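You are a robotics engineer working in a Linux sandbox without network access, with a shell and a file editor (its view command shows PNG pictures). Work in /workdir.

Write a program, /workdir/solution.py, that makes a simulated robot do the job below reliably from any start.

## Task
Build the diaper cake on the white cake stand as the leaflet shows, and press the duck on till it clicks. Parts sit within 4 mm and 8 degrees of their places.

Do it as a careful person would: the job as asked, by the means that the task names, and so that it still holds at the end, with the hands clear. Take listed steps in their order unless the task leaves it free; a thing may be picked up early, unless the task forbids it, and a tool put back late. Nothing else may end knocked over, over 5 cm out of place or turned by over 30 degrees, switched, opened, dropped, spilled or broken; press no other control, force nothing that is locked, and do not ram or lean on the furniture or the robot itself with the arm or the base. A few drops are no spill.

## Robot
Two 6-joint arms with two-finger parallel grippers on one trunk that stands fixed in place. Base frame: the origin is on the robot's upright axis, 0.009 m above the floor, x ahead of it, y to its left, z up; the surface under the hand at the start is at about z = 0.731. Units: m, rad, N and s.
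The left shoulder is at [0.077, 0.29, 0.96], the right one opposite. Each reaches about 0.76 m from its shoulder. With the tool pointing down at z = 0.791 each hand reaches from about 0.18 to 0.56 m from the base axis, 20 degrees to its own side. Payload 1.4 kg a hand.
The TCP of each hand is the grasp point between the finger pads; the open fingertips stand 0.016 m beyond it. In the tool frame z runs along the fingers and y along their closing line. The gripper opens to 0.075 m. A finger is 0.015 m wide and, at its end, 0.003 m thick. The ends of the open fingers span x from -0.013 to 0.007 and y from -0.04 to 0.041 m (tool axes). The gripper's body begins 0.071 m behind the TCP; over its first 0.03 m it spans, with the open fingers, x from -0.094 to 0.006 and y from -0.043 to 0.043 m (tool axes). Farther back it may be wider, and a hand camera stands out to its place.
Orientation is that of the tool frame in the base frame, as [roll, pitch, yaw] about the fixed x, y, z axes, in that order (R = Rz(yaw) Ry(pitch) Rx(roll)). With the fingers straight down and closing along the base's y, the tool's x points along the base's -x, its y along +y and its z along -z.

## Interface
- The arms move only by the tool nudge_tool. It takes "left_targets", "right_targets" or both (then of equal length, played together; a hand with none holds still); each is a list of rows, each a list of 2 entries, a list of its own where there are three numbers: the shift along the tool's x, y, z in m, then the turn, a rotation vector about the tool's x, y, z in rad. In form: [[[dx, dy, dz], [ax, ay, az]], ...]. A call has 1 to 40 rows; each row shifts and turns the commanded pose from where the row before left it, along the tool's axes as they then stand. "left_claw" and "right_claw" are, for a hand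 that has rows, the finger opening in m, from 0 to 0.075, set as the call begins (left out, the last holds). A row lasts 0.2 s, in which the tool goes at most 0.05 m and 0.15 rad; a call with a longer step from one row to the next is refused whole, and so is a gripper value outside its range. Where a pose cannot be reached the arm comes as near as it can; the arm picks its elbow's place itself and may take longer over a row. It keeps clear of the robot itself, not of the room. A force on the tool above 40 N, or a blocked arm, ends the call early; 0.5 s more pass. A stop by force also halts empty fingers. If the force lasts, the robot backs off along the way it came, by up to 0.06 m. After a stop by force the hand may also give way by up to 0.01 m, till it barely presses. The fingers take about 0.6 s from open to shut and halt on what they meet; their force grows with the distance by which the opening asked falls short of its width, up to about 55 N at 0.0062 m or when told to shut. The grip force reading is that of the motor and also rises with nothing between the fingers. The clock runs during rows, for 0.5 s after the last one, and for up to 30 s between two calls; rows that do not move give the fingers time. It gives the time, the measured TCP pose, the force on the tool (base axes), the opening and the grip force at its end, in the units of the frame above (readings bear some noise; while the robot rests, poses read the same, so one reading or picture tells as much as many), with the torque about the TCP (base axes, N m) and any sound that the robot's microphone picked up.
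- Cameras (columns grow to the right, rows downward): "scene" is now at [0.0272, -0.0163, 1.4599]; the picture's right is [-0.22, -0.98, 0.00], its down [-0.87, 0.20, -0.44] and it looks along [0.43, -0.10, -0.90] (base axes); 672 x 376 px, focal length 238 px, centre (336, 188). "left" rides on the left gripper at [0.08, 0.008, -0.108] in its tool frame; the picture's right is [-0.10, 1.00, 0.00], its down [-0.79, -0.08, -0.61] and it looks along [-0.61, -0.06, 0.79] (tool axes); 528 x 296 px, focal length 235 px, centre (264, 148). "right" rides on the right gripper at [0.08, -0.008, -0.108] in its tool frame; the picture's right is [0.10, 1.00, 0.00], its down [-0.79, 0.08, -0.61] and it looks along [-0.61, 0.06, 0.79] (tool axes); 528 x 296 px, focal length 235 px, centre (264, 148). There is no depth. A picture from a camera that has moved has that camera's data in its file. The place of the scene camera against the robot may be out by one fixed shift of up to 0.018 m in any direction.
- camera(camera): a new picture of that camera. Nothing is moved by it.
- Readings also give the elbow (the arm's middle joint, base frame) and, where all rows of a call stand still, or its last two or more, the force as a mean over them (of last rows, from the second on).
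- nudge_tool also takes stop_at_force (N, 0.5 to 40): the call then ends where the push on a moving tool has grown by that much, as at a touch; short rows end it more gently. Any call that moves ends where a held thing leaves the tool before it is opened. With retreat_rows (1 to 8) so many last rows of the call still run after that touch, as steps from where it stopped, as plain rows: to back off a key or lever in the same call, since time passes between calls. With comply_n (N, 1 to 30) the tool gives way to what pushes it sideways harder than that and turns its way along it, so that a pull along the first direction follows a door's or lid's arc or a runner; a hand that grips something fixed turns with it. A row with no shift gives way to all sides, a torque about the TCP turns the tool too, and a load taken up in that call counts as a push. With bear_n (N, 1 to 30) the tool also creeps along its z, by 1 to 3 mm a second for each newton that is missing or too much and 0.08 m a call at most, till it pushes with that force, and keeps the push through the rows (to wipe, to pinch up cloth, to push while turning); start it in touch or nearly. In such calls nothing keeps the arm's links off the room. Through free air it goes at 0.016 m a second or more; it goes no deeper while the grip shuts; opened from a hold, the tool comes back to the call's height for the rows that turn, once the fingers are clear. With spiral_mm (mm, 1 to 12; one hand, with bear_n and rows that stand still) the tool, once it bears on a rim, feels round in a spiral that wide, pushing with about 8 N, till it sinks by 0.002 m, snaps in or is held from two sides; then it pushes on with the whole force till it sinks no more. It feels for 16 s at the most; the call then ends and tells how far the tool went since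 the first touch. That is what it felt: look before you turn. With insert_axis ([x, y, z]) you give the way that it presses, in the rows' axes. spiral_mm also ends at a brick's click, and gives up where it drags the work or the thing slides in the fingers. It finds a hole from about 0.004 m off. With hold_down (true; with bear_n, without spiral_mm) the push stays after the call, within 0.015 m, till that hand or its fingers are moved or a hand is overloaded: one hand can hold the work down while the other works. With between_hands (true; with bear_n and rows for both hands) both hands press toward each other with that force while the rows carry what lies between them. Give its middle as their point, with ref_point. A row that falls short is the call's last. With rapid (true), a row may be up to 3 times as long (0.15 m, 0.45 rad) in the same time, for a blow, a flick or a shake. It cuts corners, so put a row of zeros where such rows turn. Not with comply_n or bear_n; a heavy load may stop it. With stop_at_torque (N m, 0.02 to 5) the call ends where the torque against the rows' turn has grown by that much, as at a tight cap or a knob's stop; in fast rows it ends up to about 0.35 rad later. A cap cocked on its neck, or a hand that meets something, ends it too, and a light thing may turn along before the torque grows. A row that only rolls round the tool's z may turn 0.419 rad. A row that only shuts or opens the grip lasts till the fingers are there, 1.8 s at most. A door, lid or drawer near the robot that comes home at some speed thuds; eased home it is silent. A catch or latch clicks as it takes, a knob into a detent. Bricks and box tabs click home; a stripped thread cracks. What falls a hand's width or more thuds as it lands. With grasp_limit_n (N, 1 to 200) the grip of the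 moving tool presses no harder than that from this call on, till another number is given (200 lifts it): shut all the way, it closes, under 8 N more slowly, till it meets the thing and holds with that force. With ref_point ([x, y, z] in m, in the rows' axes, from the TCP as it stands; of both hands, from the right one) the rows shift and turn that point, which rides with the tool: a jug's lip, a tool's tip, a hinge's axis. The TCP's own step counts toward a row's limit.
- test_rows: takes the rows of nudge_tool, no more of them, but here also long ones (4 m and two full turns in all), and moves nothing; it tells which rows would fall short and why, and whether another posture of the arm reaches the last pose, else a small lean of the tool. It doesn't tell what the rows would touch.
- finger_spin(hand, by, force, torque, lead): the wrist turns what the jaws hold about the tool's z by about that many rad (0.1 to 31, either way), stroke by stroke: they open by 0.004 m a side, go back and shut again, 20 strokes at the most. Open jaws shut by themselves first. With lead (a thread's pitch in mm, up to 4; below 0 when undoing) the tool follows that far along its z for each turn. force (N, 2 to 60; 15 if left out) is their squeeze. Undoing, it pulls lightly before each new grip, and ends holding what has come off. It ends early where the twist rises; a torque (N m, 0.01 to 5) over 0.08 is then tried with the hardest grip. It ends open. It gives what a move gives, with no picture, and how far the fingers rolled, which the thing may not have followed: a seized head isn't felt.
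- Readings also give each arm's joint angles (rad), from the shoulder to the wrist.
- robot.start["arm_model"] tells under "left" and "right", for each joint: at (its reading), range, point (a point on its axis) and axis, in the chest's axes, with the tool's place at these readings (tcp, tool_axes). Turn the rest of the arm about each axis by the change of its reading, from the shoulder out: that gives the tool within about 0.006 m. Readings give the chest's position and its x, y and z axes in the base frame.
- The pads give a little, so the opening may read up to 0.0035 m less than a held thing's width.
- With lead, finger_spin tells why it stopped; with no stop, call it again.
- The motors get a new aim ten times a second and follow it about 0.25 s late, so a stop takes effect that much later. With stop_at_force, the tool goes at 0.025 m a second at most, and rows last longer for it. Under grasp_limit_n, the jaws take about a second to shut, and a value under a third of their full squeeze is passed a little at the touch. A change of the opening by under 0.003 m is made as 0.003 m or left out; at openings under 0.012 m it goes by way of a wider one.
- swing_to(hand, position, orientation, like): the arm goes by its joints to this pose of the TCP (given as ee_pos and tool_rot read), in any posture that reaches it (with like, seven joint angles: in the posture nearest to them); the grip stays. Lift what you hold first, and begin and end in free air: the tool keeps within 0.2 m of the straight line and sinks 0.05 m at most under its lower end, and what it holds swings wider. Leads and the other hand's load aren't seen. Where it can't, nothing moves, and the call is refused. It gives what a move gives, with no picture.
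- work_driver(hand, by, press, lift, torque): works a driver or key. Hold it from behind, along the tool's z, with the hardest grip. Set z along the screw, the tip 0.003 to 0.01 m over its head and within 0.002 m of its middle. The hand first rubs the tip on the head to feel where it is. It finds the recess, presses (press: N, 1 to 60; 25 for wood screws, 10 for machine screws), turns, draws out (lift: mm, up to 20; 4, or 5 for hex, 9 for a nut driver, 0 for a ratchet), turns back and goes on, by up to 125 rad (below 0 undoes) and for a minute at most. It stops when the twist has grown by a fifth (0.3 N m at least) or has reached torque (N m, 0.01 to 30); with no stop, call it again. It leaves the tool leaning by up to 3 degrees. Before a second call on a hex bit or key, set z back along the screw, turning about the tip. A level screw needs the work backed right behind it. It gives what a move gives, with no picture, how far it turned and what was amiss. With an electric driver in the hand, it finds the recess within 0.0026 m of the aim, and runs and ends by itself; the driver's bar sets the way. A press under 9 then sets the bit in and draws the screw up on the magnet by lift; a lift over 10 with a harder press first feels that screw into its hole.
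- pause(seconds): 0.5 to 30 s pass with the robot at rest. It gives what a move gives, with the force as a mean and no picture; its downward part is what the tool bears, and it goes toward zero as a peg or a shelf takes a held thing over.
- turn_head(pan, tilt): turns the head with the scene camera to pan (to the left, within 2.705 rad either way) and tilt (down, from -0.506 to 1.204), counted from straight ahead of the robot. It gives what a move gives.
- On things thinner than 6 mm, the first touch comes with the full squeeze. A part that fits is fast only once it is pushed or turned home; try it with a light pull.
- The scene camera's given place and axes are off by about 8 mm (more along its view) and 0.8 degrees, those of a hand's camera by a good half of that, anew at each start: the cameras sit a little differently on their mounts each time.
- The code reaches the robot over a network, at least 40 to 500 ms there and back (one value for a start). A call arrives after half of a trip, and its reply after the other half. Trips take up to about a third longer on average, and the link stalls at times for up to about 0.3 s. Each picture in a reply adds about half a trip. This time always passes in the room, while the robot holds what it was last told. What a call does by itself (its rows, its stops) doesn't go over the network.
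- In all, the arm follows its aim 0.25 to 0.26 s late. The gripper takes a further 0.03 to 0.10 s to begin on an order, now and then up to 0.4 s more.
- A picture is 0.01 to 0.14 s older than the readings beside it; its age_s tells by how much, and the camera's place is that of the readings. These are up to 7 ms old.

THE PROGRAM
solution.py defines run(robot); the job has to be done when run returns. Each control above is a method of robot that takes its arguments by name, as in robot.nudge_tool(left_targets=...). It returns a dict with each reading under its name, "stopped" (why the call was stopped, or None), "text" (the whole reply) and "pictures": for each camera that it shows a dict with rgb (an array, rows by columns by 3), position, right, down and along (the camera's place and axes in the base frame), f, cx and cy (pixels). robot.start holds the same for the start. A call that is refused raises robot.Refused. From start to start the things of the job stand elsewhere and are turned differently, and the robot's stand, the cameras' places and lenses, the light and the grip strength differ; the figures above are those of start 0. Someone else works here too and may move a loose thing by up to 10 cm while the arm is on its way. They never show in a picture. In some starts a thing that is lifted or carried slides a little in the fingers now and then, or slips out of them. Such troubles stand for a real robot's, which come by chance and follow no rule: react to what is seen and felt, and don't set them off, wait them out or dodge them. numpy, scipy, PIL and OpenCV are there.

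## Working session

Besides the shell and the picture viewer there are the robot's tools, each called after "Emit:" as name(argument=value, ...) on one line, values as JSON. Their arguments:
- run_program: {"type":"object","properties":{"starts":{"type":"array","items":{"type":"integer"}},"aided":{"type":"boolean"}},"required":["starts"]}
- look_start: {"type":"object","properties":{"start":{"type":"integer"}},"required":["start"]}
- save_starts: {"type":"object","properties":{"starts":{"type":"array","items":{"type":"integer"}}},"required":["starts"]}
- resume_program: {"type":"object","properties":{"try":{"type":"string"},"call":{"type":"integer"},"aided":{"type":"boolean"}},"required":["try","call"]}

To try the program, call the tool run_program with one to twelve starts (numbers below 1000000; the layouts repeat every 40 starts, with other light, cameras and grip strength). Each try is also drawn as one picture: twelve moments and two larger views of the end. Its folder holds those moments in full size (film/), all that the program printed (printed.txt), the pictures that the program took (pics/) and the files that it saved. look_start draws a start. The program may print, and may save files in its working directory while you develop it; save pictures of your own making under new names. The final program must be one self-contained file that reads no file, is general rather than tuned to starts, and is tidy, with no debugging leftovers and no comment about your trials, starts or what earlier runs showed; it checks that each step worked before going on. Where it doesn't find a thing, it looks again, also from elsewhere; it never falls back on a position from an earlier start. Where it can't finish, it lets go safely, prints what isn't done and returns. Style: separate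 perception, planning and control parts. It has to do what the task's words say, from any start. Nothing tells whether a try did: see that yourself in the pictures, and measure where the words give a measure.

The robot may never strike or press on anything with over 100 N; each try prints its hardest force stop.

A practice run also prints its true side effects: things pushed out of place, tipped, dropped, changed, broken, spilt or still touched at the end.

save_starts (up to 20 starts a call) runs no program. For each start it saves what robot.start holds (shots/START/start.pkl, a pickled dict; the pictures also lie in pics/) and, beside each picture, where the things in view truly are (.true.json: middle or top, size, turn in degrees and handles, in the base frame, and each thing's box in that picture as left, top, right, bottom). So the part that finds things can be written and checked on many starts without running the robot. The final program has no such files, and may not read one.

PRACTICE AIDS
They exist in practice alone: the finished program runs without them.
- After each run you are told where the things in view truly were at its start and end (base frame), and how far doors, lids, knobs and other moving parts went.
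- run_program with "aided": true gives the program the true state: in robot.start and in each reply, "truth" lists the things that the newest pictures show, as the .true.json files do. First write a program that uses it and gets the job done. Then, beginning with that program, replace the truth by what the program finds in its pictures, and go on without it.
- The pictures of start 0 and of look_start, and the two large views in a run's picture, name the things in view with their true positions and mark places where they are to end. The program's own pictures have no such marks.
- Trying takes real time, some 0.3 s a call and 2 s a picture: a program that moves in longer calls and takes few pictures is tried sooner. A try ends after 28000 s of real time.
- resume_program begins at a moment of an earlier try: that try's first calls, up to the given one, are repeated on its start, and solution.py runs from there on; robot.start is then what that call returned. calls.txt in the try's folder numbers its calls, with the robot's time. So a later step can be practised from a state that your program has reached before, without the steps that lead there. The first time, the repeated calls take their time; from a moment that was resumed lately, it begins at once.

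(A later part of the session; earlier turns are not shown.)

```bash
cd /workdir && cat src/p1_see.py
```

```text
# ======================================================================================
# Perception: one Kalman filter holds the errors of arms and cameras and the parts' poses.
# Each picture corrects it by how far the parts' outlines lie from where they are expected.
# ======================================================================================

def on_table(spread, yaw=0.0):
    """Uncertainty of a pose that can only slide and turn on its support."""
    return np.array([spread, spread, 0, 0, 0, yaw])


def all_ways(spread, angle):
    return np.repeat([spread, angle], 3)


class Belief:
    """Mean and covariance of all small corrections, in slots of six numbers."""

    def __init__(self):
        self.mean, self.cov = np.zeros(0), np.zeros((0, 0))

    @property
    def state(self):
        return self.mean.copy(), self.cov.copy()

    @state.setter
    def state(self, state):
        self.mean, self.cov = state[0].copy(), state[1].copy()

    def new_slot(self, spread):
        slot = len(self.mean) + np.arange(6)
        self.mean, self.cov = np.pad(self.mean, (0, 6)), np.pad(self.cov, (0, 6))
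        self.loosen([slot], spread)
        return slot

    def loosen(self, slots, spread):
        """Allows for one unknown change that all these slots share."""
        for a in slots:
            for b in slots:
                self.cov[a, b] += np.square(spread)

    def restart(self, slot, spread):
        self.mean[slot] = self.cov[slot] = self.cov[:, slot] = 0
        self.loosen([slot], spread)

    def effect(self, slot, origin, axes=np.eye(3)):
        """The world motion (shift at the world's origin, turn) per unit of each number."""
        motion = np.zeros((6, len(self.mean)))
        motion[:3, slot[:3]] = motion[3:, slot[3:]] = axes
        motion[:3, slot[3:]] = np.cross(origin, axes.T).T
        return motion


class ArmModel:
    """Where an arm truly is, given its readings."""

    def __init__(self, belief, side):
        self.belief, self.side = belief, side
        self.nominal_shoulder = shift(.06, .3 * SIDES[side], .96 - TABLE_HEIGHT)
        self.shoulder_slot = belief.new_slot([.003, .003, .003, .015, .015, 0])
        self.offset_slot = belief.new_slot([.012, .015, .02, .03, .03, .03])
        self.slack_slot = belief.new_slot([.0015, .0007, .0007, .001, .002, .002])
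        self.sag_slot = belief.new_slot([0, .006, .006, .01, .01, .01])
        self.tool_slot = belief.new_slot(all_ways(.002, .01))
        self.joints, self.gap = np.zeros(6), WIDE_OPEN
        self.slack = np.zeros(6)  # from -1 to 1: which way each joint moved last
        self.mount = None  # the hand camera in the tool frame
        self.calibrated = False

    @property
    def shoulder(self):
        return displaced(self.nominal_shoulder, self.belief.mean[self.shoulder_slot])

    @property
    def tool_error(self):
        return displaced(np.eye(4), self.belief.mean[self.tool_slot])

    @property
    def tool(self):
        return self.frames(self.joints, self.slack)[6]

    @staticmethod
    def levers(joints):
        """The lever with which the hand's weight turns each joint."""
        frames = link_frames(joints)
        axes = np.stack([frames[..., i, :3, axis] for i, axis in enumerate(JOINT_AXES)], -2)
        arm = carry(frames[..., 6, :, :], np.array([[-.025, 0, -.09]])) - frames[..., :6, :3, 3]
        return axes[..., Y] * arm[..., X] - axes[..., X] * arm[..., Y]

    def joint_errors(self, joints, slack):
        mean = self.belief.mean
        return mean[self.offset_slot] + mean[self.slack_slot] * slack + mean[self.sag_slot] * self.levers(joints)

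    def frames(self, joints, slack=0.0):
        frames = self.shoulder @ link_frames(joints + self.joint_errors(joints, slack))
        frames[..., 6, :, :] = frames[..., 6, :, :] @ self.tool_error
        return frames

    def solve(self, tool, slack=0.0):
        """The readings at which the tool truly has this pose."""
        joints = solve_joints(inverse(self.shoulder) @ tool @ inverse(self.tool_error))
        return joints - self.joint_errors(joints - self.belief.mean[self.offset_slot], slack)

    def effect(self):
        frames = self.frames(self.joints, self.slack)
        motion = (self.belief.effect(self.shoulder_slot, frames[0, :3, 3])
                  + self.belief.effect(self.tool_slot, frames[6, :3, 3], frames[6, :3, :3]))
        axes = frames[range(6), :3, JOINT_AXES]
        per_joint = np.c_[np.cross(frames[:6, :3, 3], axes), axes].T
        motion[:, self.offset_slot] = per_joint
        motion[:, self.slack_slot] = per_joint * self.slack
        motion[:, self.sag_slot] = per_joint * self.levers(self.joints)
        return motion

    def pieces(self, joints=None):
        """Hand and links as groups of balls in the world."""
        frames = self.frames(self.joints, self.slack) if joints is None else self.frames(joints)
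        groups = [(6, balls) for balls in hand_pieces(self.gap)] + list(LINK_BALLS.items())
        return [np.c_[carry(frames[i], balls[:, :3]), balls[:, 3]] for i, balls in groups]


class Part:
    """A part, with its pose in the world or, while held, in the holder's tool frame."""

    def __init__(self, belief, kind):
        self.belief, self.kind = belief, kind
        self.slot = belief.new_slot(np.zeros(6))
        self.anchor = self.pivot = self.holder = None
        self.built = False  # whether it sits in the cake
        self.oriented = kind not in RINGS  # a ring's yaw is known only once its bow is seen

    def put(self, pose, spread, holder=None):
        self.anchor, self.holder = pose if holder is None else inverse(holder.tool) @ pose, holder
        self.pivot = shift(*pose[:3] @ [0, 0, self.kind.height / 2, 1]) if holder is None else np.eye(4)
        self.belief.restart(self.slot, spread)

    def loosen(self, spread):
        self.belief.loosen([self.slot], spread)

    @property
    def local(self):
        return displaced(self.pivot, self.belief.mean[self.slot]) @ inverse(self.pivot) @ self.anchor

    @property
    def pose(self):
        return self.local if self.holder is None else self.holder.tool @ self.local

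    @property
    def middle(self):
        return self.pose[:3] @ [0, 0, self.kind.height / 2, 1]

    def effect(self):
        if self.holder is None:
            return self.belief.effect(self.slot, self.middle)
        tool = self.holder.tool
        return self.holder.effect() + self.belief.effect(self.slot, tool[:3, 3], tool[:3, :3])


def soft_step(value):
    return 0.5 + 0.5 * np.tanh(value / 2)


def sample(image, pixels):
    pixels = pixels.astype(np.float32)
    return cv2.remap(image, pixels[..., 0], pixels[..., 1], cv2.INTER_LINEAR, borderMode=cv2.BORDER_REPLICATE)


def classify(rgb):
    """How much each pixel looks like wood, white, blue and yellow. The table sets the colour balance."""
    red, green, blue = cv2.split(cv2.GaussianBlur(rgb, (0, 0), .7))
    warmth, tint = (red - blue) / (red + blue + 10), (green - red) / (green + red + 10)
    table = (warmth > .12) & (tint < -.05) & (abs(warmth + 2 * tint - .04) < .1) & (red > 70)
    if table.mean() > .03:
        warmth, tint = warmth + .225 - np.median(warmth[table]), tint - .095 - np.median(tint[table])
    warm = soft_step((warmth - tint - .18) / .025)
    cold = soft_step((tint - warmth - .2) / .03) * soft_step((blue - 55) / 6)
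    yellow = warm * soft_step((warmth + 2 * tint - .17) / .015)
    white = (1 - warm) * (1 - cold) * soft_step((green - 70) / 8)
    return np.dstack([warm - yellow, white, cold, yellow]).astype(np.float32)


class View:
    """A picture, its camera and how much each pixel looks like each of the parts' colours."""

    def __init__(self, picture, name=None):
        self.name, self.rgb = name, picture['rgb'].astype(np.float32)
        self.size = np.array(self.rgb.shape[1::-1])
        self.focal, self.centre = picture['f'], np.array([picture['cx'] - .5, picture['cy'] - .5])
        axes = Rotation.from_matrix(np.transpose([picture['right'], picture['down'], picture['along']]))
        self.pose = self.told_pose = shift(z=-TABLE_HEIGHT) @ make_pose(picture['position'], axes)
        self.colours = classify(self.rgb)
        self.hidden = np.zeros(self.rgb.shape[:2], np.uint8)

    @property
    def eye(self):
        return self.pose[:3, 3]

    def depth(self, points):
        return (points - self.eye) @ self.pose[:3, Z]

    def project(self, points):
        local = (points - self.eye) @ self.pose[:3, :3]
        return self.focal * local[..., :2] / np.maximum(local[..., 2:], 1e-3) + self.centre

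    def rays(self, pixels):
        return np.c_[(pixels - self.centre) / self.focal, np.ones(len(pixels))] @ self.pose[:3, :3].T

    def index(self, pixels):
        whole = np.clip(np.rint(pixels), 0, self.size - 1).astype(int)
        return whole[..., 1], whole[..., 0]

    def shows(self, pixels):
        return self.hidden[self.index(pixels)] == 0

    def hide(self, pieces):
        """Marks the border, and what the convex groups of balls cover, as not to be used."""
        self.hidden[:] = 1
        self.hidden[4:-4, 4:-4] = 0
        for balls in pieces:
            balls = balls[self.depth(balls[:, :3]) > balls[:, 3] + .01]
            if len(balls):
                sight = balls[:, :3] - self.eye
                across = np.cross(sight[:, None], circle(1, 0, round_angles(12)) @ self.pose[:3, :3].T)
                rims = balls[:, None, :3] + across * (balls[:, 3:] / length(across))[..., None]
                pixels = np.clip(self.project(rims.reshape(-1, 3)), -9000, 9000).astype(np.int32)
                cv2.fillConvexPoly(self.hidden, cv2.convexHull(pixels), 1)
        self.hidden = cv2.dilate(self.hidden, np.ones((5, 5), np.uint8))


def cast_rays(eye, rays, shapes):
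    """Depth and colour of the first of the shapes (kind, pose) that each ray meets."""
    depth, colours = np.full(len(rays), 9.0), np.full(len(rays), WOOD)
    unit = rays / length(rays)[:, None]

    def meet(chosen, entry, met, colour):
        met = met & (entry > 0) & (entry < depth[chosen])
        depth[chosen[met]], colours[chosen[met]] = entry[met], colour

    for kind, pose in shapes:
        middle = pose[:3, 3] + pose[:3, Z] * kind.height / 2 - eye
        chosen = np.flatnonzero(middle @ middle - (unit @ middle) ** 2 < (kind.size + .002) ** 2)
        start, way = (eye - pose[:3, 3]) @ pose[:3, :3], rays[chosen] @ pose[:3, :3] + 1e-12
        flat = way[:, X] ** 2 + way[:, Y] ** 2
        closest = -(way[:, :2] @ start[:2]) / flat
        miss = start[:2] @ start[:2] - closest ** 2 * flat
        for inner, outer, bottom, top, colour in kind.tubes:
            bore, half = np.sqrt(np.maximum(np.square([[inner], [outer]]) - miss, 0) / flat)
            ends = (np.array([[bottom], [top]]) - start[Z]) / way[:, Z]
            entry = np.maximum(closest - half, ends.min(0))
            entry = np.where(abs(entry - closest) < bore, closest + bore, entry)
            meet(chosen, entry, entry < np.minimum(closest + half, ends.max(0)), colour)
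        for frame, half, colour in kind.eggs:
            origin, along = (start - frame[:3, 3]) @ frame[:3, :3] / half, way @ frame[:3, :3] / half
            a, b = np.sum(along ** 2, 1), along @ origin
            root = b * b - a * (origin @ origin - 1)
            meet(chosen, (-b - np.sqrt(abs(root))) / a, root > 0, colour)
    return depth, colours


def outline(kind, eye, spacing):
    """Points and tangents, in the part's frame, of its rims and of its contours from the eye."""
    points, tangents = [], []
    for inner, outer, bottom, top, _ in kind.tubes:
        for radius, z in grid([inner, outer] if inner else [outer], [bottom, top]):
            angles = round_angles(int(2 * np.pi * radius / spacing) + 6)
            points.append(circle(radius, z, angles))
            tangents.append(circle(1, 0, angles + np.pi / 2))
        if length(eye[:2]) > outer:
            heights = np.linspace(bottom, top, int((top - bottom) / spacing) + 3)[1:-1]
            for sign in (1, -1):
                points.append(circle(outer, heights, heading(eye) + sign * np.arccos(outer / length(eye[:2]))))
                tangents.append(np.tile([0, 0, 1.], (len(heights), 1)))
    for frame, half, _ in kind.eggs:
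        toward = (eye - frame[:3, 3]) @ frame[:3, :3] / half
        far = max(length(toward), 1.01)
        plane = np.linalg.svd(toward[None])[2][[1, 2, 0]]
        angles = round_angles(int(2 * np.pi * half.max() / spacing) + 6)
        points.append(carry(frame, (circle(np.sqrt(1 - far ** -2), 0, angles) @ plane + toward / far ** 2) * half))
        tangents.append((circle(1, 0, angles + np.pi / 2) @ plane * half / half.max()) @ frame[:3, :3].T)
    return np.vstack(points), np.vstack(tangents)


class Edges:
    """The edges that a view should show of the shapes, and where it does show them."""

    def __init__(self, view, shapes):
        points, tangents, owner = [], [], []
        for i, (kind, pose) in enumerate(shapes):
            eye = (view.eye - pose[:3, 3]) @ pose[:3, :3]
            spacing = np.clip(3 * length(eye - [0, 0, kind.height / 2]) / view.focal, .002, .006)
            local, along = outline(kind, eye, spacing)
            points.append(carry(pose, local))
            tangents.append(along @ pose[:3, :3].T)
            owner.append(np.full(len(local), i))
        points, tangents, owner = np.vstack(points), np.vstack(tangents), np.concatenate(owner)
        pixels, depth = view.project(points), view.depth(points)
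        along = view.project(points + 1e-4 * tangents) - pixels
        normals = along[:, ::-1] * [1, -1] / (length(along)[:, None] + 1e-12)
        keep = np.flatnonzero((depth > .03) & view.shows(pixels))
        beside = pixels[keep, None] + np.array([[-1.8], [-.08], [.08], [1.8]]) * normals[keep, None]
        met, colours = (a.reshape(-1, 4) for a in cast_rays(view.eye, view.rays(beside.reshape(-1, 2)), shapes))
        clean = (colours[:, 0] == colours[:, 1]) & (colours[:, 2] == colours[:, 3]) & (colours != VAGUE).all(1)
        met, colours = met[:, 1:3], colours[:, 1:3]
        clean &= (abs(met.min(1) - depth[keep]) < .005) & ((colours[:, 0] != colours[:, 1]) | (np.ptp(met, axis=1) > .015))
        keep, colours = keep[clean], np.where(colours == TAN, WOOD, colours)[clean]
        self.view, self.owner, self.points, self.depth = view, owner[keep], points[keep], depth[keep]
        self.pixels, self.normals, self.colours = pixels[keep], normals[keep], colours
        self.front = met[clean].argmin(1)
        self.bold = colours[:, 0] != colours[:, 1]
        # Seen aslant, a rounded rim lies inside the sharp one.
        facing = self.gradient()[:, :3] / length(self.gradient()[:, :3])[:, None]
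        slant = np.arcsin(abs(np.sum(facing * np.array([pose[:3, Z] for _, pose in shapes])[self.owner], 1)).clip(0, 1))
        inset = np.array([kind.rounding for kind, _ in shapes])[self.owner] * (np.sin(slant) + np.cos(slant) - 1)
        self.points += facing * (inset * (2 * self.front - 1) * (np.ptp(met[clean], axis=1) > .015))[:, None]
        self.pixels = view.project(self.points)

    def across(self, image, offsets):
        return sample(image, self.pixels[:, None] + offsets[..., None] * self.normals[:, None])

    def find(self, reach):
        """How far along its normal each edge is seen, in pixels, and whether it is seen at all."""
        rows, widest = np.arange(len(self.pixels)), np.ceil(np.max(reach))
        offsets = np.arange(-widest - 2.5, widest + 2.6, .5)

        def sides(profile, lags):
            return [sum(profile[:, 5 + sign * k:len(offsets) - 5 + sign * k] for k in lags) / len(lags)
                    for sign in (-1, 1)]

        before, after = sides(self.across(self.view.colours, offsets), (2, 3, 4, 5))
        first, second = self.colours.T
        change = ((before - after)[rows, :, first] + (after - before)[rows, :, second]) / 2
        own = np.where(self.front[:, None] == 0, before[rows, :, first], after[rows, :, second])
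        step = length(np.subtract(*sides(self.across(self.view.rgb, offsets), (1, 2, 3))))
        score = change + .5 * own * step / (step + 30) * np.where(self.bold, .4, 1)[:, None]
        relative = offsets[5:-5] / np.reshape(reach, (-1, 1))
        best = np.where(abs(relative) <= 1, score * (1 - .3 * relative ** 2), -1).argmax(1)
        found, fine = offsets[5:-5][best], np.arange(-3, 3.1, .25)
        between = (fine[1:] + fine[:-1]) / 2
        for _ in range(2):
            profile = self.across(self.view.rgb, found[:, None] + fine)
            contrast = profile[:, -9:-4].mean(1) - profile[:, 4:9].mean(1)
            slope = np.maximum(np.einsum('nkc,nc->nk', np.diff(profile, axis=1), contrast), 0)
            weight = slope ** 2 * np.exp(-(between / 2) ** 4)
            found = found + weight @ between / (weight.sum(1) + 1e-9)
        return found, score[rows, best] > np.where(self.bold, .25, .19)

    def gradient(self):
        """Pixels that each edge moves along its normal per unit of world motion of its part."""
        view = self.view
        slant = np.sum(self.normals * (self.pixels - view.centre), 1) / view.focal
        pull = (view.focal / self.depth)[:, None] * np.c_[self.normals, -slant] @ view.pose[:3, :3].T
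        return np.c_[pull, np.cross(self.points, pull)]


def fit_outlines(belief, view, camera, parts, limit):
    """Corrects the belief by one view. camera() gives the camera's pose and its effect matrix.
    Returns, for each part, how many of its edges were expected and the share that was there."""
    prior, spread = belief.mean.copy(), belief.cov
    roughness = np.array([part.kind.roughness for part in parts])
    for narrowing in (1, .7, .45, .25, .12, .05, 0):
        view.pose, camera_effect = camera()
        edges = Edges(view, [(part.kind, part.pose) for part in parts])
        if len(edges.owner) < 5:
            belief.mean = prior
            return {part: (0, 0.0) for part in parts}
        gradient, slopes = edges.gradient(), np.zeros((len(edges.owner), len(prior)))
        for i in np.unique(edges.owner):
            slopes[edges.owner == i] = gradient[edges.owner == i] @ (parts[i].effect() - camera_effect)
        noise = np.hypot(.3, roughness[edges.owner] * view.focal / edges.depth)
        doubt = narrowing * np.minimum(3 * np.sqrt(abs(np.sum(slopes @ spread * slopes, 1))), limit)
        offsets, seen = edges.find(np.maximum(doubt, 1.5 + 1.5 * noise))
        crowd = 1 + np.bincount(edges.owner, seen)[edges.owner] / 25
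        trust = seen * np.where(edges.bold, 1, .5 / (1 + (doubt / 4) ** 2)) / (crowd * (noise ** 2 + (doubt / 8) ** 2))
        before, left = belief.mean, offsets
        for softness in (2, 1.4, 1, 1):
            weight = trust / (1 + (left / (softness * np.maximum(2 * noise, .4 * doubt))) ** 2) ** 2
            weighted = slopes.T * weight
            cov = np.linalg.solve(np.eye(len(prior)) + spread @ (weighted @ slopes), spread)
            belief.mean = prior + cov @ (weighted @ (offsets + slopes @ (before - prior)))
            left = offsets - slopes @ (belief.mean - before)
        if doubt.max() < 2.5:
            break
    belief.cov, view.pose = (cov + cov.T) / 2, camera()[0]
    expected = np.bincount(edges.owner, edges.bold, len(parts))
    matched = np.bincount(edges.owner, edges.bold & seen & (abs(left) < .6 + 2 * noise), len(parts))
    return {part: (int(n), hits / max(n, 1)) for part, n, hits in zip(parts, expected, matched)}


def presence(view, shape, shapes):
    """How much of the shape is in sight, how much of that has its colours, and how much is bare wood."""
    kind, pose = shape
    middle = pose[:3] @ [0, 0, kind.height / 2, 1]
    if view.depth(middle) < .05:
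        return 0.0, 0.0, 0.0
    steps = np.linspace(-1.3, 1.3, 31) * kind.size * view.focal / view.depth(middle)
    pixels = view.project(middle) + grid(steps, steps)
    depth, colours = cast_rays(view.eye, view.rays(pixels), [shape])
    coloured = np.isin(colours, (WHITE, BLUE, YELLOW))
    in_sight = coloured & view.shows(pixels) & (depth <= cast_rays(view.eye, view.rays(pixels), shapes)[0])
    if not in_sight.any():
        return 0.0, 0.0, 0.0
    row, column = view.index(pixels[in_sight])
    return (in_sight.sum() / coloured.sum(), view.colours[row, column, colours[in_sight]].mean(),
            view.colours[row, column, WOOD].mean())


def rough_turn(view, shapes):
    """The turn of the camera, in its own axes, that best lays the outlines on the picture."""
    edges = Edges(view, shapes)
    pixels, normals, (first, second) = edges.pixels[edges.bold], edges.normals[edges.bold], edges.colours[edges.bold].T
    rays = view.rays(np.r_[pixels - 3 * normals, pixels + 3 * normals]) @ view.pose[:3, :3]
    right, wrong = np.r_[first, second], np.r_[second, first]
    turns = grid(np.arange(-.15, .151, .015), np.arange(-.15, .151, .015), np.arange(-.1, .11, .05))
    scores = []
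    for matrix in Rotation.from_rotvec(turns).as_matrix():
        row, column = view.index(view.project(view.eye + rays @ matrix @ view.pose[:3, :3].T))
        scores.append(np.sum((view.colours[row, column, right] - view.colours[row, column, wrong])
                             * (view.hidden[row, column] == 0)))
    return turns[np.argmax(scores)]


FINGER_CONTOUR = np.array([[6.5, 23.3, -55.3], [7.5, 19.5, -46], [7.2, 6.2, -14], [7.1, 1.6, 13],
                           [4.5, .2, 16], [-9, 0, 13.4], [-57.3, 2.3, -43.8]]) / 1000


def finger_contour(gap):
    """Points and tangents of the fingers' contour as the hand's own camera sees it."""
    points, tangents = [], []
    for sign in (1, -1):
        corners = (FINGER_CONTOUR + [0, gap / 2, 0]) * [1, sign, 1]
        for start, end, count in zip(corners, corners[1:], (6, 14, 6, 1, 3, 10)[:6 if gap > .03 else 4]):
            points.append(start + (.05 + .9 * (np.arange(count)[:, None] + .5) / count) * (end - start))
            tangents.append(np.tile(sign * (end - start), (count, 1)))
    return np.vstack(points), np.vstack(tangents)


def fit_mount(told, shots):
    """The hand camera's true pose in the tool frame, from (view, finger gap) pairs."""
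    scale, step = all_ways(.0035, .005), np.zeros(6)
    contours = [finger_contour(gap) for _, gap in shots]

    def project(view, points, at):
        view.pose = displaced(told, at * scale)
        return view.project(points)

    for reach in (24, 14, 8, 5, 3):
        matches = []
        for (view, _), (points, tangents) in zip(shots, contours):
            pixels = project(view, points, step)
            along = project(view, points + 1e-3 * tangents, step) - pixels
            normals = along[:, ::-1] * [-1, 1] / length(along)[:, None]
            offsets = np.arange(-reach - 2, reach + 2.1, .25)
            grey = sample(view.rgb.mean(2), pixels[:, None] + offsets[:, None] * normals[:, None])
            rise = np.maximum(grey[:, 12:-4] - grey[:, 4:-12], 0) * soft_step((85 - grey[:, :-16]) / 10)
            weight = rise ** 2 * (abs(np.arange(rise.shape[1]) - rise.argmax(1)[:, None]) < 8)
            found = pixels + normals * (weight @ offsets[8:-8] / (weight.sum(1) + 1e-9))[:, None]
            matches.append((view, points, found, normals * (rise.max(1) > 15)[:, None]))

        def misfit(at):
            return np.concatenate([np.sum((project(v, p, at) - f) * n, 1) / .4 for v, p, f, n in matches] + [at])

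        step = least_squares(misfit, step, loss='soft_l1', f_scale=max(1, reach / 3)).x
    return displaced(told, step * scale)
```

```bash
cd /workdir && cat src/p2_world.py
```

```text
def templates(kind):
    """For each way the kind rests on the table: its pose there, the yaws to try (counted from the
    line of sight), groups of points with the colour that they show, and groups just outside it."""
    whole, near = round_angles(16), np.pi + np.linspace(-1, 1, 7)
    if kind is STAND:
        inside = [(circle(.09, PLATE_TOP, whole[2:-1]), WHITE), (circle(.05, DISC_TOP, near), WHITE),
                  (grid([0], [-.014, 0, .014], [.025, .045]), WOOD)]
        return [(np.eye(4), [0], inside, np.split(circle(.114, PLATE_TOP / 2, whole), 2))]
    if kind in RINGS:
        radius = kind.tubes[-1][1]
        inside = [(np.vstack([circle(radius, z, near) for z in (.016, .03)]), BLUE),
                  (circle(radius - .003, .035, near + np.pi), WHITE)]
        outside = np.vstack([circle(kind.radius + .01, 0, near), circle(radius + .012, kind.height, near + np.pi)])
        return [(np.eye(4), [0], inside, [outside, circle(kind.radius + .01, .01, whole[[4, 5, 11, 12]])])]
    if kind is DUCK:
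        inside = [(grid([-.015, 0, .015], [0], [.031]), YELLOW), (grid([.008, .016], [0], [.054]), YELLOW),
                  (grid([-.006, 0, .006], [.005], [.003]), BLUE)]
        outside = np.array([[x, 0, z] for x, z in ((.025, .002), (-.025, .002), (0, -.016), (.042, .03),
                                                   (-.044, .025), (-.016, .064), (.014, .078))])
        return [(DUCK_LYING, round_angles(24), inside, [outside, outside])]
    colour = kind.tubes[0][4]
    upright = (np.eye(4), [0], [(np.vstack([circle(.018, z, near[1::2]) for z in (.01, .022)]), colour),
                                (np.vstack([grid([0], [-.013, .013], [.066, .08]), [[.013, 0, .083]]]), colour)],
               [np.vstack([grid([0], [y], [0, .03, .06, .08]), [[.02, y * .7, .085], [.03, 0, .085]]])
                for y in (-.028, .028)] + [circle(.03, 0, near[::3])])
    lying = (ROLL_LYING, round_angles(24)[:12], [(grid([0], [-.012, .012], [z, z + .022]), colour) for z in (.008, .055)],
             [grid([0], [y], [.01, .042, .075]) for y in (-.036, .036)]
             + [grid([0], [-.014, .014], [z]) for z in (-.024, .109)])
    return [upright, lying]


def detect(view, kind, spots, known):
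    """The best (score, pose) of a part of this kind on the table near these spots, with the
    pixels of the known shapes left out."""
    usable = (view.hidden == 0) & ~covered(view, known)

    def likeness(poses, points, colour, unseen):
        row, column = view.index(view.project(carry(poses, points)))
        return np.where(usable[row, column], view.colours[row, column, colour], unseen).mean(1)

    def scores(places, rest, inside, outside):
        poses = shift(places[:, X], places[:, Y]) @ turn(Z, heading(places[:, :2] - view.eye[:2]) + places[:, 2]) @ rest
        return np.prod([likeness(poses, points, colour, .25) for points, colour in inside]
                       + [(.25 + .75 * likeness(poses, points, WOOD, .7)
                           - .25 * likeness(poses, points, inside[0][1], 0)).clip(0) ** .5 for points in outside], 0), poses

    best = (0.0, None)
    for rest, yaws, inside, outside in templates(kind):
        if len(yaws) > 1:
            row, column = view.index(view.project(np.c_[spots, np.full(len(spots), ROLL_RADIUS)]))
            spots = spots[usable[row, column] & (view.colours[row, column, inside[0][1]] > .5)]
        if len(spots):
            places = np.c_[np.repeat(spots, len(yaws), 0), np.tile(yaws, len(spots))]
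            places = places[np.argsort(-scores(places, rest, inside, outside)[0])[:30]]
            fine = np.linspace(-.004, .004, 5)
            total, poses = scores((places[:, None] + grid(fine, fine, [0])).reshape(-1, 3), rest, inside, outside)
            top = total.argmax()
            if total[top] * (.65 if rest is ROLL_LYING else 1) > best[0]:
                alike = (total > .93 * total[top]) & (length((poses - poses[top]).reshape(-1, 16)) < .03)
                poses[top, :3, 3] = poses[alike, :3, 3].mean(0)
                best = (total[top], poses[top])
    return best


def covered(view, shapes):
    """Which pixels the shapes cover, each taken as its convex pieces."""
    mask = np.zeros(view.hidden.shape, np.uint8)
    for kind, pose in shapes:
        clouds = [np.vstack([circle(outer, z, round_angles(24)) for z in (bottom, top)])
                  for _, outer, bottom, top, _ in kind.tubes]
        ball = grid(*[[-1, -.35, .35, 1]] * 3)
        clouds += [carry(frame, ball / length(ball)[:, None] * half) for frame, half, _ in kind.eggs]
        for cloud in clouds:
            if view.depth(carry(pose, cloud)).min() > .02:
                cv2.fillConvexPoly(mask, cv2.convexHull(np.rint(view.project(carry(pose, cloud))).astype(np.int32)), 1)
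    return cv2.dilate(mask, np.ones((3, 3), np.uint8)) > 0


class Room:
    """The table and all that is not a part, as the scene camera sees them."""
    CELL = 0.01
    LOW, HIGH = np.array([-.2, -1, 0]), np.array([1.1, 1, .7])
    CLUTTER_HEIGHT = 0.28

    def __init__(self, view):
        self.view = view
        self.wood = cv2.morphologyEx((view.colours[..., WOOD] > .6).astype(np.uint8), cv2.MORPH_OPEN, np.ones((3, 3)))
        _, labels, stats, _ = cv2.connectedComponentsWithStats(self.wood)
        large = (labels > 0) & (stats[labels, cv2.CC_STAT_AREA] > 1500)
        hull = cv2.fillConvexPoly(np.zeros_like(self.wood), cv2.convexHull(np.argwhere(large)[:, ::-1].astype(np.int32)), 1)
        self.axes = [np.arange(low, high, self.CELL) for low, high in zip(self.LOW, self.HIGH)]
        self.floor = grid(*self.axes[:2], [0]).reshape(len(self.axes[X]), -1, 3)
        self.table = hull[view.index(view.project(self.floor))] > 0
        self.table &= (abs(view.project(self.floor) - view.centre) < view.centre).all(-1)
        self.spots = self.floor[self.table][:, :2]
        self.field = self.free = None

    def map_clutter(self, shapes):
        """Takes whatever on the table is neither wood nor a part to be as tall as the view allows."""
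        view = self.view
        strange = (self.wood == 0) & (view.hidden == 0) & ~ndimage.binary_dilation(covered(view, shapes), iterations=2)
        strange = ndimage.binary_closing(ndimage.binary_opening(strange, np.ones((5, 5))), np.ones((9, 9)))
        cells = grid(*self.axes).reshape(self.floor.shape[:2] + (-1, 3))
        solid = np.logical_and.accumulate(strange[view.index(view.project(cells))], 2)
        x, y, z = np.moveaxis(cells, -1, 0)
        solid &= self.table[..., None] & (z < self.CLUTTER_HEIGHT)
        solid |= (x < .145) & (abs(y) < .47) & (z < .89 - TABLE_HEIGHT)  # the robot's shelf
        solid |= np.hypot(x + .02, y) < .1  # its mast
        self.field = ndimage.distance_transform_edt(~solid, self.CELL).astype(np.float32) - self.CELL / 2
        seen = view.shows(view.project(self.floor))
        self.free = ndimage.distance_transform_edt(self.table & seen & ~solid[..., 0], self.CELL)[self.table]

    def distance(self, points):
        cell = np.clip(np.rint((points - self.LOW) / self.CELL).astype(int), 0, np.array(self.field.shape) - 1)
        return self.field[cell[..., X], cell[..., Y], cell[..., Z]]


SLIDE = np.array([.006, .0005, .006, .02, .15, .02])  # how a part can shift between the pads


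class World:
    """What is known about the arms and the parts, and the looking that keeps it up to date."""

    def __init__(self, robot):
        self.robot, self.belief = robot, Belief()
        self.arms = {side: ArmModel(self.belief, side) for side in SIDES}
        self.head_slot = self.belief.new_slot(all_ways(.012, .012))
        self.belief.loosen([self.head_slot] + [arm.shoulder_slot for arm in self.arms.values()], [0, 0, .007, 0, 0, 0])
        self.parts, self.room = [], None
        self.read(robot.start)
        for side, arm in self.arms.items():
            tool = arm.nominal_shoulder @ link_frames(arm.joints)[6]
            arm.mount = inverse(tool) @ View(robot.start['pictures'][side]).pose

    def read(self, reply):
        for side, arm in self.arms.items():
            tool = make_pose(reply[side + '_ee_pos'], Rotation.from_euler('xyz', reply[side + '_tool_rot']))
            joints = solve_joints(inverse(arm.nominal_shoulder) @ shift(z=-TABLE_HEIGHT) @ tool)
            self.belief.loosen([arm.offset_slot], .0008 * np.sqrt(abs(joints - arm.joints)))
            arm.joints, arm.gap = joints, reply[side + '_finger_gap']

    def of(self, kind):
        return [part for part in self.parts if part.kind is kind]

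    def shapes(self, without=()):
        return [(part.kind, part.pose) for part in self.parts if part not in without]

    def camera(self, view):
        """The true pose of the view's camera, and how the belief moves it."""
        if view.name in self.arms:
            arm = self.arms[view.name]
            return arm.tool @ arm.mount, arm.effect()
        pose = displaced(view.told_pose, self.belief.mean[self.head_slot])
        return pose, self.belief.effect(self.head_slot, pose[:3, 3])

    def picture(self, name):
        view = View(self.robot.camera(camera=name)['pictures'][name], name)
        view.pose = self.camera(view)[0]
        view.hide([piece + [0, 0, 0, .0003 if arm.side == name else .002 if arm.calibrated else .012]
                   for arm in self.arms.values() for piece in arm.pieces()[:3 if arm.side == name else None]])
        return view

    def fit(self, view, limit=18):
        return fit_outlines(self.belief, view, lambda: self.camera(view), self.parts, limit)

    def gone(self, view):
        """The parts in whose place the view shows bare table."""
        shapes = self.shapes()
        signs = [presence(view, shape, shapes) for shape in shapes]
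        return [part for part, (in_sight, _, bare) in zip(self.parts, signs)
                if in_sight > .25 and bare > .38 and part.holder is None]

    def missing(self):
        return [kind for kind in KINDS for _ in range(kind.count - len(self.of(kind)))]

    def search(self, view):
        """Forgets the parts that are gone from their places, and looks for all that are missing."""
        gone = self.gone(view)
        self.parts = [part for part in self.parts if part not in gone]
        for kind in self.missing():
            score, pose = detect(view, kind, self.room.spots, self.shapes())
            if score > .55:
                self.parts.append(Part(self.belief, kind))
                self.parts[-1].put(pose, on_table(.03, .3 * (pose[Z, Z] < .9)))
        if self.parts:
            self.fit(view, 3)

    def survey(self):
        """Takes stock of the table with the scene camera. The arms should be out of its way."""
        view = self.picture('scene')
        self.room = Room(view)
        self.search(view)
        self.room.map_clutter(self.shapes())

    def look(self, name, suspect=None):
        """Corrects the belief by a new picture. The suspect part may have been moved or have slid in
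        the fingers; that is believed if the picture then fits clearly better."""
        view = self.picture(name)
        if name in self.arms and not self.arms[name].calibrated:
            turning, cov = self.arms[name].effect()[3:], self.belief.cov
            gain = cov @ turning.T @ np.linalg.inv(turning @ cov @ turning.T + np.eye(3) * .01 ** 2)
            self.belief.mean += gain @ view.pose[:3, :3] @ rough_turn(view, self.shapes())
            self.arms[name].calibrated = True
        before = self.belief.state
        view.support = self.fit(view)
        if suspect and view.support[suspect][1] < .85:
            unmoved, self.belief.state = self.belief.state, before
            suspect.loosen(SLIDE if suspect.holder else on_table(.012, .15 * (suspect.pose[Z, Z] < .9)))
            support = self.fit(view, 36)
            if support[suspect][0] >= 15 and support[suspect][1] > view.support[suspect][1] + .15:
                view.support = support
            else:
                self.belief.state = unmoved
        view.pose = self.camera(view)[0]
        return view
```

```bash
cd /workdir && cat src/p3_plan.py
```

```text
# ======================================================================================
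# Planning: clearances, paths, viewpoints, grasps and the order of moves
# ======================================================================================

TURNS = round_angles(36)  # the ways round in which grasps and set-downs are tried
TRAVEL_MARGIN = 0.022
TRAVEL_FLOOR = 0.088  # no loose thing on the table is taller


def park_joints(side):
    return np.array([1.05 * SIDES[side], -.4, 1.9, 1.1, 0, 0])


def part_balls(kind):
    """A carried part as balls in its own frame."""
    if kind in RINGS:
        rim = np.vstack([circle(kind.radius - .006, z, round_angles(24)) for z in (.008, .036)])
        floor = np.vstack([circle(radius, .008, round_angles(12)) for radius in (.02, .038)])
        centres = np.vstack([rim, floor])
        return np.c_[centres, np.full(len(centres), .01)]
    if kind is DUCK:
        return np.array([[0, 0, .011, .016], [0, 0, .038, .033]])
    return ball_row((0, 0, .017), (0, 0, .068), .023, 4)


class Space:
    """The room that one arm has, as things stand."""

    def __init__(self, world, model, without=(), with_other_arm=False, with_load=False):
        self.model, self.room = model, world.room
        self.shapes = [(part.kind, part.pose) for part in world.parts
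                       if part not in without and part.holder is not model]
        self.other = np.zeros((0, 4))
        if with_other_arm:
            self.other = coarse_balls(next(arm for arm in world.arms.values() if arm is not model))
        self.load = [np.c_[carry(part.local, balls[:, :3]), balls[:, 3]] for part in world.parts
                     if with_load and part.holder is model for balls in [part_balls(part.kind)]]

    def balls(self, joints, gap):
        hand = np.vstack(hand_pieces(self.model.gap if gap is None else gap))
        hand[:, 3] += np.interp(hand[:, Z], (-.07, -.005), (.003, 0))  # less sure away from the tips
        groups = [(6, np.vstack([hand] + self.load))] + list(LINK_BALLS.items())
        frames = self.model.frames(joints).astype(np.float32)
        return (np.hstack([carry(frames[:, i], balls[:, :3].astype(np.float32)) for i, balls in groups]),
                np.concatenate([balls[:, 3] for _, balls in groups]).astype(np.float32))

    def clearance(self, joints, gap=None, floor=0.0, enough=0.04):
        """The least distance between the arm and anything else, for each row of joint angles."""
        if len(joints) > 1500:
            return np.concatenate([self.clearance(half, gap, floor, enough) for half in np.array_split(joints, 2)])
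        centres, radii = self.balls(joints, gap)
        least = np.minimum((np.minimum(centres[..., Z] - floor, self.room.distance(centres) - .004) - radii).min(1), enough)
        low, high = (centres - radii[:, None]).min(1), (centres + radii[:, None]).max(1)
        for kind, pose in self.shapes:
            corners = carry(pose, grid([-1, 1], [-1, 1], [0, 1]) * [kind.radius, kind.radius, kind.height])
            near = np.flatnonzero((np.maximum(corners.min(0) - high, low - corners.max(0)) < least[:, None]).all(1))
            if len(near):
                local = carry(inverse(pose).astype(np.float32), centres[near])
                least[near] = np.minimum(least[near], (kind.distance(local) - radii).min(1))
        for ball in self.other.astype(np.float32):
            near = np.flatnonzero((np.maximum(ball[:3] - high, low - ball[:3]) < least[:, None] + ball[3]).all(1))
            if len(near):
                least[near] = np.minimum(least[near], (length(centres[near] - ball[:3]) - radii).min(1) - ball[3])
        return np.where(joint_room(joints) > -.04, least, -1)

    def way_out(self, joints):
        """Short straight moves from a tight place to where the arm can travel."""
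        steps = np.vstack([[0, 0, .03], circle(.018, .026, round_angles(8)), circle(.022, .004, round_angles(8))])
        path = [joints]
        for _ in range(8):
            here, above_floor = (self.clearance(path[-1][None], floor=floor)[0] for floor in (0, TRAVEL_FLOOR))
            if above_floor >= TRAVEL_MARGIN:
                break
            ends = self.model.solve(shift(*steps.T) @ self.model.frames(path[-1])[6])
            middles, clear = self.clearance((ends + path[-1]) / 2), self.clearance(ends)
            safe = (joint_room(ends) > 0) & (np.minimum(middles, clear) > min(here - .0007, .012))
            if not safe.any():
                break
            gain = clear + 2 * self.clearance(ends, floor=TRAVEL_FLOOR) + .3 * steps[:, Z]
            path.append(ends[np.where(safe, gain, -9).argmax()])
        return path

    def path(self, goal):
        """Corners of a free path from where the arm is to the goal, or None."""
        if self.clearance(goal[None])[0] < -.002:
            return None
        first, last = self.way_out(self.model.joints), self.way_out(goal)
        ends = np.array([first[-1], last[-1]])
        floor = min(TRAVEL_FLOOR, min(self.clearance(ends, floor=1.0)) + 1.0 - TRAVEL_MARGIN)
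        margin = min(TRAVEL_MARGIN, min(self.clearance(ends, floor=floor))) - .003
        if margin < .002:
            return None

        def free(a, b):
            count = int(abs(a - b) @ [.6, .6, .45, .3, .2, .1] / .02) + 2
            return self.clearance(np.linspace(a, b, count), floor=floor, enough=.03).min() >= margin

        if free(*ends):
            return first[1:] + last[::-1]
        random = np.random.default_rng(0)
        mix = random.dirichlet([1, 1, .6], 240) @ np.vstack([ends, np.r_[ends[:, 0].mean(), -.3, 1.4, 1, 0, 0]])
        nodes = mix + random.normal(size=mix.shape) * random.uniform(.05, .45, (len(mix), 1))
        nodes = np.vstack([ends, nodes[(joint_room(nodes) > .05) & (self.clearance(nodes, floor=floor) > .03)]])
        costs = length((nodes[:, None] - nodes) * [1, 1, .8, .5, .4, .25]) + .1
        costs[0, 1] = costs[1, 0] = 0
        checked = set()
        for _ in range(400):
            before = csgraph.dijkstra(costs, indices=1, return_predecessors=True)[1]
            if before[0] < 0:
                break
            route = [0]
            while route[-1] != 1:
                route.append(before[route[-1]])
            for a, b in zip(route, route[1:]):
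                if (a, b) not in checked and not free(nodes[a], nodes[b]):
                    costs[a, b] = costs[b, a] = 0
                    break
                checked.add((a, b))
            else:
                return first[1:] + list(nodes[route[1:-1]]) + last[::-1]
        return None

    def rate(self, tools, gap, tightest=0.001):
        """The cost of passing through the tool poses along the first axis; infinite if it can't be."""
        joints = self.model.solve(tools)
        room = joint_room(joints).min(0)
        able = room > .015
        clear = np.full(room.shape, -1.0)
        clear[able] = 0.012
        for stage in joints[::-1]:
            if able.any():
                clear[able] = np.minimum(clear[able], self.clearance(stage[able], gap, enough=.012))
                able &= clear > tightest
        cost = (2 * np.exp(-np.maximum(room, 0) / .12) + 4 * np.exp(-np.maximum(clear - tightest, 0) / .003)
                + .12 * np.sum(joints[-1][..., 4:] ** 2, -1))
        return np.where(able, cost, np.inf)


def coarse_balls(model, joints=None):
    """An arm as a few large balls in the world."""
    frames = model.frames(model.joints if joints is None else joints)
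    hand = np.array([[-.01, -.03, -.01, .034], [-.01, .03, -.01, .034], [-.02, 0, -.065, .07],
                     [-.06, 0, -.08, .062], [.07, 0, -.118, .036], [-.044, 0, -.165, .055]])
    return np.vstack([np.c_[carry(frames[i], balls[:, :3]), balls[:, 3] + .012]
                      for i, balls in [(6, hand)] + list(LINK_BALLS.items())])


def viewpoints(world, model, target, side=None, height=50 * DEG, distance=0.24, worker=None):
    """Joint angles, best first, from which the hand camera sees the target point.
    side is the wanted compass direction from the target; worker, balls to see past and keep off."""
    target = np.asarray(target)
    compass, slope, far, aside, over = grid(round_angles(24), np.arange(15, 90, 12) * DEG, np.arange(.17, .5, .05),
                                            [-.4, 0, .4], [.1, .3]).T
    eyes = target + circle(far * np.cos(slope), far * np.sin(slope), compass)
    level = np.arctan2(-model.mount[X, Z], model.mount[Z, Z])
    tools = (shift(*eyes.T) @ pointing(compass + np.pi + aside / np.maximum(np.cos(slope), .3), np.pi / 2 - slope + over - level)
             @ shift(*-model.mount[:3, 3]))
    joints = model.solve(tools)
    cost = (((slope - height) / .4) ** 2 + (np.log(far / distance) / .35) ** 2 + abs(aside) * np.where(over < .2, 8, 2.5)
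            + np.exp(-joint_room(joints) / .15) + .12 * length(joints - model.joints))
    if side is not None:
        cost += (wrap(compass - side) / .5) ** 2
    order = np.flatnonzero(joint_room(joints) > .04)
    order = order[np.argsort(cost[order])]
    space = Space(world, model, with_load=True)
    if worker is not None:
        space.other = worker
        sights = target + (eyes[order] - target)[:, None] * np.linspace(.45, 1, 6)[:, None]
        order = order[(length(sights[:, :, None] - worker[:, :3]) > worker[:, 3] - .01).all((1, 2))]
    for batch in np.array_split(order, len(order) // 100 + 1):
        yield from joints[batch][space.clearance(joints[batch], WIDE_OPEN, TRAVEL_FLOOR) > .03]


def bite(pitch, depth):
    """Tool pose, from the top of an upright thing, with the fingertips that far down it and centred."""
    corners = np.array([[.0072, 0, -.055], [.0072, 0, .014], [.0045, 0, .016], [-.009, 0, .0134], [-.057, 0, -.044]])
    rim = carry(pointing(0, pitch), np.vstack([np.linspace(a, b, 80) for a, b in zip(corners, corners[1:])]))
    height = -depth - rim[:, Z].min()
    sunk = rim[rim[:, Z] + height < 0, X]
    return shift(-(sunk.min() + sunk.max()) / 2, 0, height) @ pointing(0, pitch)


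def pinch(pitch):
    """Tool pose that has the middle of the pads at the origin."""
    return pointing(0, pitch) @ shift(.003, 0, -.007)


class Grip:
    """The grasps of a kind of part: tool poses in its frame and their costs, by family and way round."""

    def __init__(self, families, ways, width, opening, force, held):
        self.tools = turn(Z, TURNS) @ np.array([tool for tool, _ in families])[:, None]
        self.costs = np.array([cost for _, cost in families])[:, None] + np.where(ways, 0, np.inf)
        self.width, self.opening, self.force = width, opening, force
        self.held = held  # the least and the most that the opening reads with the part held


def make_grip(kind):
    if kind in ROLLS:
        families = [(shift(z=kind.height) @ tool, cost + .6 * pitch ** 2) for pitch in np.array([0, 15, 30, 45, 57, 68]) * DEG
                    for tool, cost in ((shift(z=-.013) @ pinch(pitch), 0), (bite(pitch, .013), 1))]
        return Grip(families, TURNS >= 0, 2 * ROLL_RADIUS, .068, 15, (.025, .047))
    if kind in RINGS:
        families = [(shift(kind.tubes[-1][0] - .0014, 0, kind.height - .013) @ turn(Z, way) @ pinch(pitch), pitch ** 2)
                    for pitch in np.array([0, 15, 30, 42, 52, 60]) * DEG for way in (-90 * DEG, 90 * DEG)]
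        return Grip(families, abs(wrap(TURNS - BOW)) * kind.radius > .045, .005, .03, 25, (-.001, .014))
    chest_to_tail = [(shift(0, .001, .03) @ turn(Z, way) @ pinch(pitch), 0)
                     for pitch in np.arange(-160, 161, 10) * DEG for way in (-90 * DEG, 90 * DEG) if abs(pitch) > .8]
    head_to_socket = [(inverse(DUCK_LYING) @ shift(.008, -.001, .016) @ turn(Z, way) @ pinch(pitch), 2)
                      for pitch in np.array([0, 20, 35, 42, 48]) * DEG for way in np.array([-5, 10, 25, 175, 190, 205]) * DEG]
    return Grip(chest_to_tail + head_to_socket, TURNS == 0, .066, WIDE_OPEN, 20, (.03, .072))


GRIPS = {kind: make_grip(kind) for kind in KINDS if kind is not STAND}
SET_DOWN_COST = 6
DROPS = (0.001, 0.004, 0.007)  # how far above its seat a roll may be let go where the fingers lack room


class Seat:
    """A place for a part, on the table or counted from the stand's foot, and the way into it."""

    def __init__(self, kind, pose, approach=(0, 0, .04), hover=0.012, stand=None, precision=0.004):
        self.kind, self.local, self.stand = kind, pose, stand
        self.approach, self.hover, self.precision = np.array(approach), hover, precision

    @property
    def pose(self):
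        return self.local if self.stand is None else shift(*self.stand.pose[:3, 3]) @ self.local

    def rate(self, space, tools, tightest=0.001):
        """The cost of setting a part down here with these tool poses in its frame, by height of release."""
        drops = DROPS if self.kind in ROLLS and self.stand else DROPS[:1]
        gap, hover = GRIPS[self.kind].width + .006, np.array([0, 0, self.hover])
        way_in = [shift(*offset) @ self.pose @ tools for offset in (self.approach, (self.approach + hover) / 2, hover, hover / 2)]
        above = space.rate(np.array(way_in if self.stand else way_in[:1]), gap, tightest)
        costs = np.full((len(drops),) + above.shape, np.inf)
        able = np.isfinite(above)
        for cost, drop in zip(costs, drops):
            down = space.rate((shift(z=drop) @ self.pose @ tools[able])[None], gap, tightest)
            cost[able] = np.maximum(above[able], down) + 300 * (drop - DROPS[0])
        return costs

    def grasp_costs(self, space):
        """The cost of setting a part down here, for each of its kind's grasps."""
        costs = self.rate(space, GRIPS[self.kind].tools).min(0)
        return np.broadcast_to(costs.min(1, keepdims=True), costs.shape) if self.kind in ROLLS else costs


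def cake_seats(stand, phase):
    """The leaflet's places, step by step, with the whole cake turned by phase on the round stand."""
    def on_axis(kind, z, hover):
        return [Seat(kind, shift(z=z) @ turn(Z, phase), (0, 0, PEG_TOP + .022 - z), hover, stand, .0006)]

    def in_ring(kind, z, radius, first):
        return [Seat(kind, shift(*circle(radius, z, angle)), circle(.02, .06, angle), .053, stand, .001)
                for angle in phase + first + round_angles(kind.count)]

    tier = DISC_TOP + ROLL_HEIGHT
    return {BAND: on_axis(BAND, PLATE_TOP, .016), DIAPER: in_ring(DIAPER, DISC_TOP, .0502, 90 * DEG),
            TIER: on_axis(TIER, tier, PEG_TOP + .005 - tier), TERRY: in_ring(TERRY, tier + TIER_FLOOR, .031, 45 * DEG),
            DUCK: on_axis(DUCK, DOWEL_TOP, PEG_TOP + .005 - DOWEL_TOP)}


def ring_order(world, seats, filled=()):
    """The cost and the best order of the free seats of a ring of rolls: neighbours hinder the fingers."""
    kind, count, foot = seats[0].kind, len(seats), shift(*seats[0].stand.pose[:3, 3])
    wall = (BAND, foot @ shift(z=PLATE_TOP)) if kind is DIAPER else (TIER, foot @ shift(z=DISC_TOP + ROLL_HEIGHT))
    loose = np.array([part.middle for part in world.of(kind) if not part.built])
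    free = [i for i in range(count) if i not in filled]

    @functools.lru_cache(None)
    def cost(i, neighbours):
        costs = []
        for model in world.arms.values():
            space = Space(world, model)
            space.shapes = [(STAND, foot), wall] + [(kind, seats[j].pose) for j in neighbours]
            beyond = np.mean(length(loose - model.shoulder[:3, 3]) > .68)
            costs.append((seats[i].grasp_costs(space) + GRIPS[kind].costs).min() + SET_DOWN_COST * beyond ** 3)
        return min(costs + [100])

    def total(order):
        return sum(cost(i, tuple(j % count for j in (i - 1, i + 1) if j % count not in order[n:]))
                   for n, i in enumerate(order))

    return min((total(order), order) for order in itertools.permutations(free))


def pre_grasp(tools):
    """Where the open hand waits and looks before it goes to these grasps."""
    return shift(z=.04) @ tools @ shift(z=-.018)


class Transfers:
    """The ways to bring a part to a seat, if need be by setting it down and taking it anew."""

    def __init__(self, world, part, without=()):
        self.world, self.part, self.grip = world, part, GRIPS[part.kind]
        self.spaces = [Space(world, model, without=[part, *without]) for model in world.arms.values()]
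        tools = part.pose @ self.grip.tools
        self.take = np.array([space.rate(np.array([pre_grasp(tools), tools]), self.grip.opening, .002)
                              for space in self.spaces]) + self.grip.costs + 20 * tools[..., Z, Y] ** 2

    def free_spots(self):
        """Places on the table, spread over the arms' easy reach, with room for the part."""
        room, kind = self.world.room, self.part.kind
        clear = room.free - .01
        for other, pose in self.spaces[0].shapes:
            middle = (pose @ shift(z=other.height / 2))[:2, 3]
            clear = np.minimum(clear, length(room.spots - middle) - (other.radius if pose[Z, Z] > .9 else other.size))
        spots, clear = room.spots[clear > kind.radius + .025], clear[clear > kind.radius + .025]
        chosen = [] if self.part.built else [self.part.middle[:2]]
        for wish in grid([.27, .38, .49], [0, -.12, .12, -.25, .25, -.4, .4]) if len(spots) else []:
            spot = spots[np.argmin(length(spots - wish) - 2 * np.minimum(clear - kind.radius, .07))]
            if all(length(spot - other) > .05 for other in chosen):
                chosen.append(spot)
        return chosen

    def stops(self):
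        """Seats on the table, and what each grasp of each arm costs there."""
        kind, seats, costs = self.part.kind, [], []
        rest = DUCK_LYING if kind is DUCK else np.eye(4)
        for spot in self.free_spots():
            flat = Seat(kind, shift(*spot))
            tools = turn(Z, TURNS) @ rest @ self.grip.tools[:, :1]
            table = np.array([np.maximum(flat.rate(space, tools)[0],
                                         space.rate(flat.pose @ np.array([pre_grasp(tools), tools]), self.grip.opening, .003))
                              for space in self.spaces])
            for k, yaw in enumerate([0] if kind in ROLLS else TURNS):
                seats.append(Seat(kind, flat.pose @ turn(Z, yaw) @ rest))
                costs.append(table.min(-1, keepdims=True) if kind in ROLLS else np.roll(table, -k, -1))
        return seats, np.array(costs)

    def plan(self, seat, directly=False):
        """The whole cost of the best way to the seat, and its first move: arm, grasp and seat."""
        leave = np.array([seat.grasp_costs(space) for space in self.spaces])
        targets = np.full(leave.shape, seat)
        if not directly and (self.take + leave).min() > self.take.min() + leave.min() + SET_DOWN_COST:
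            seats, stops = self.stops
            for _ in range(3 if seats else 0):
                onward = stops + (stops + self.grip.costs + leave).min((1, 2, 3), keepdims=True) + SET_DOWN_COST
                targets = np.where(onward.min(0) < leave, np.array(seats)[onward.argmin(0)], targets)
                leave = np.minimum(leave, onward.min(0))
        best = np.unravel_index((self.take + leave).argmin(), leave.shape)
        return (self.take + leave)[best], self.spaces[best[0]].model.side, self.grip.tools[best[1:]], targets[best]
```

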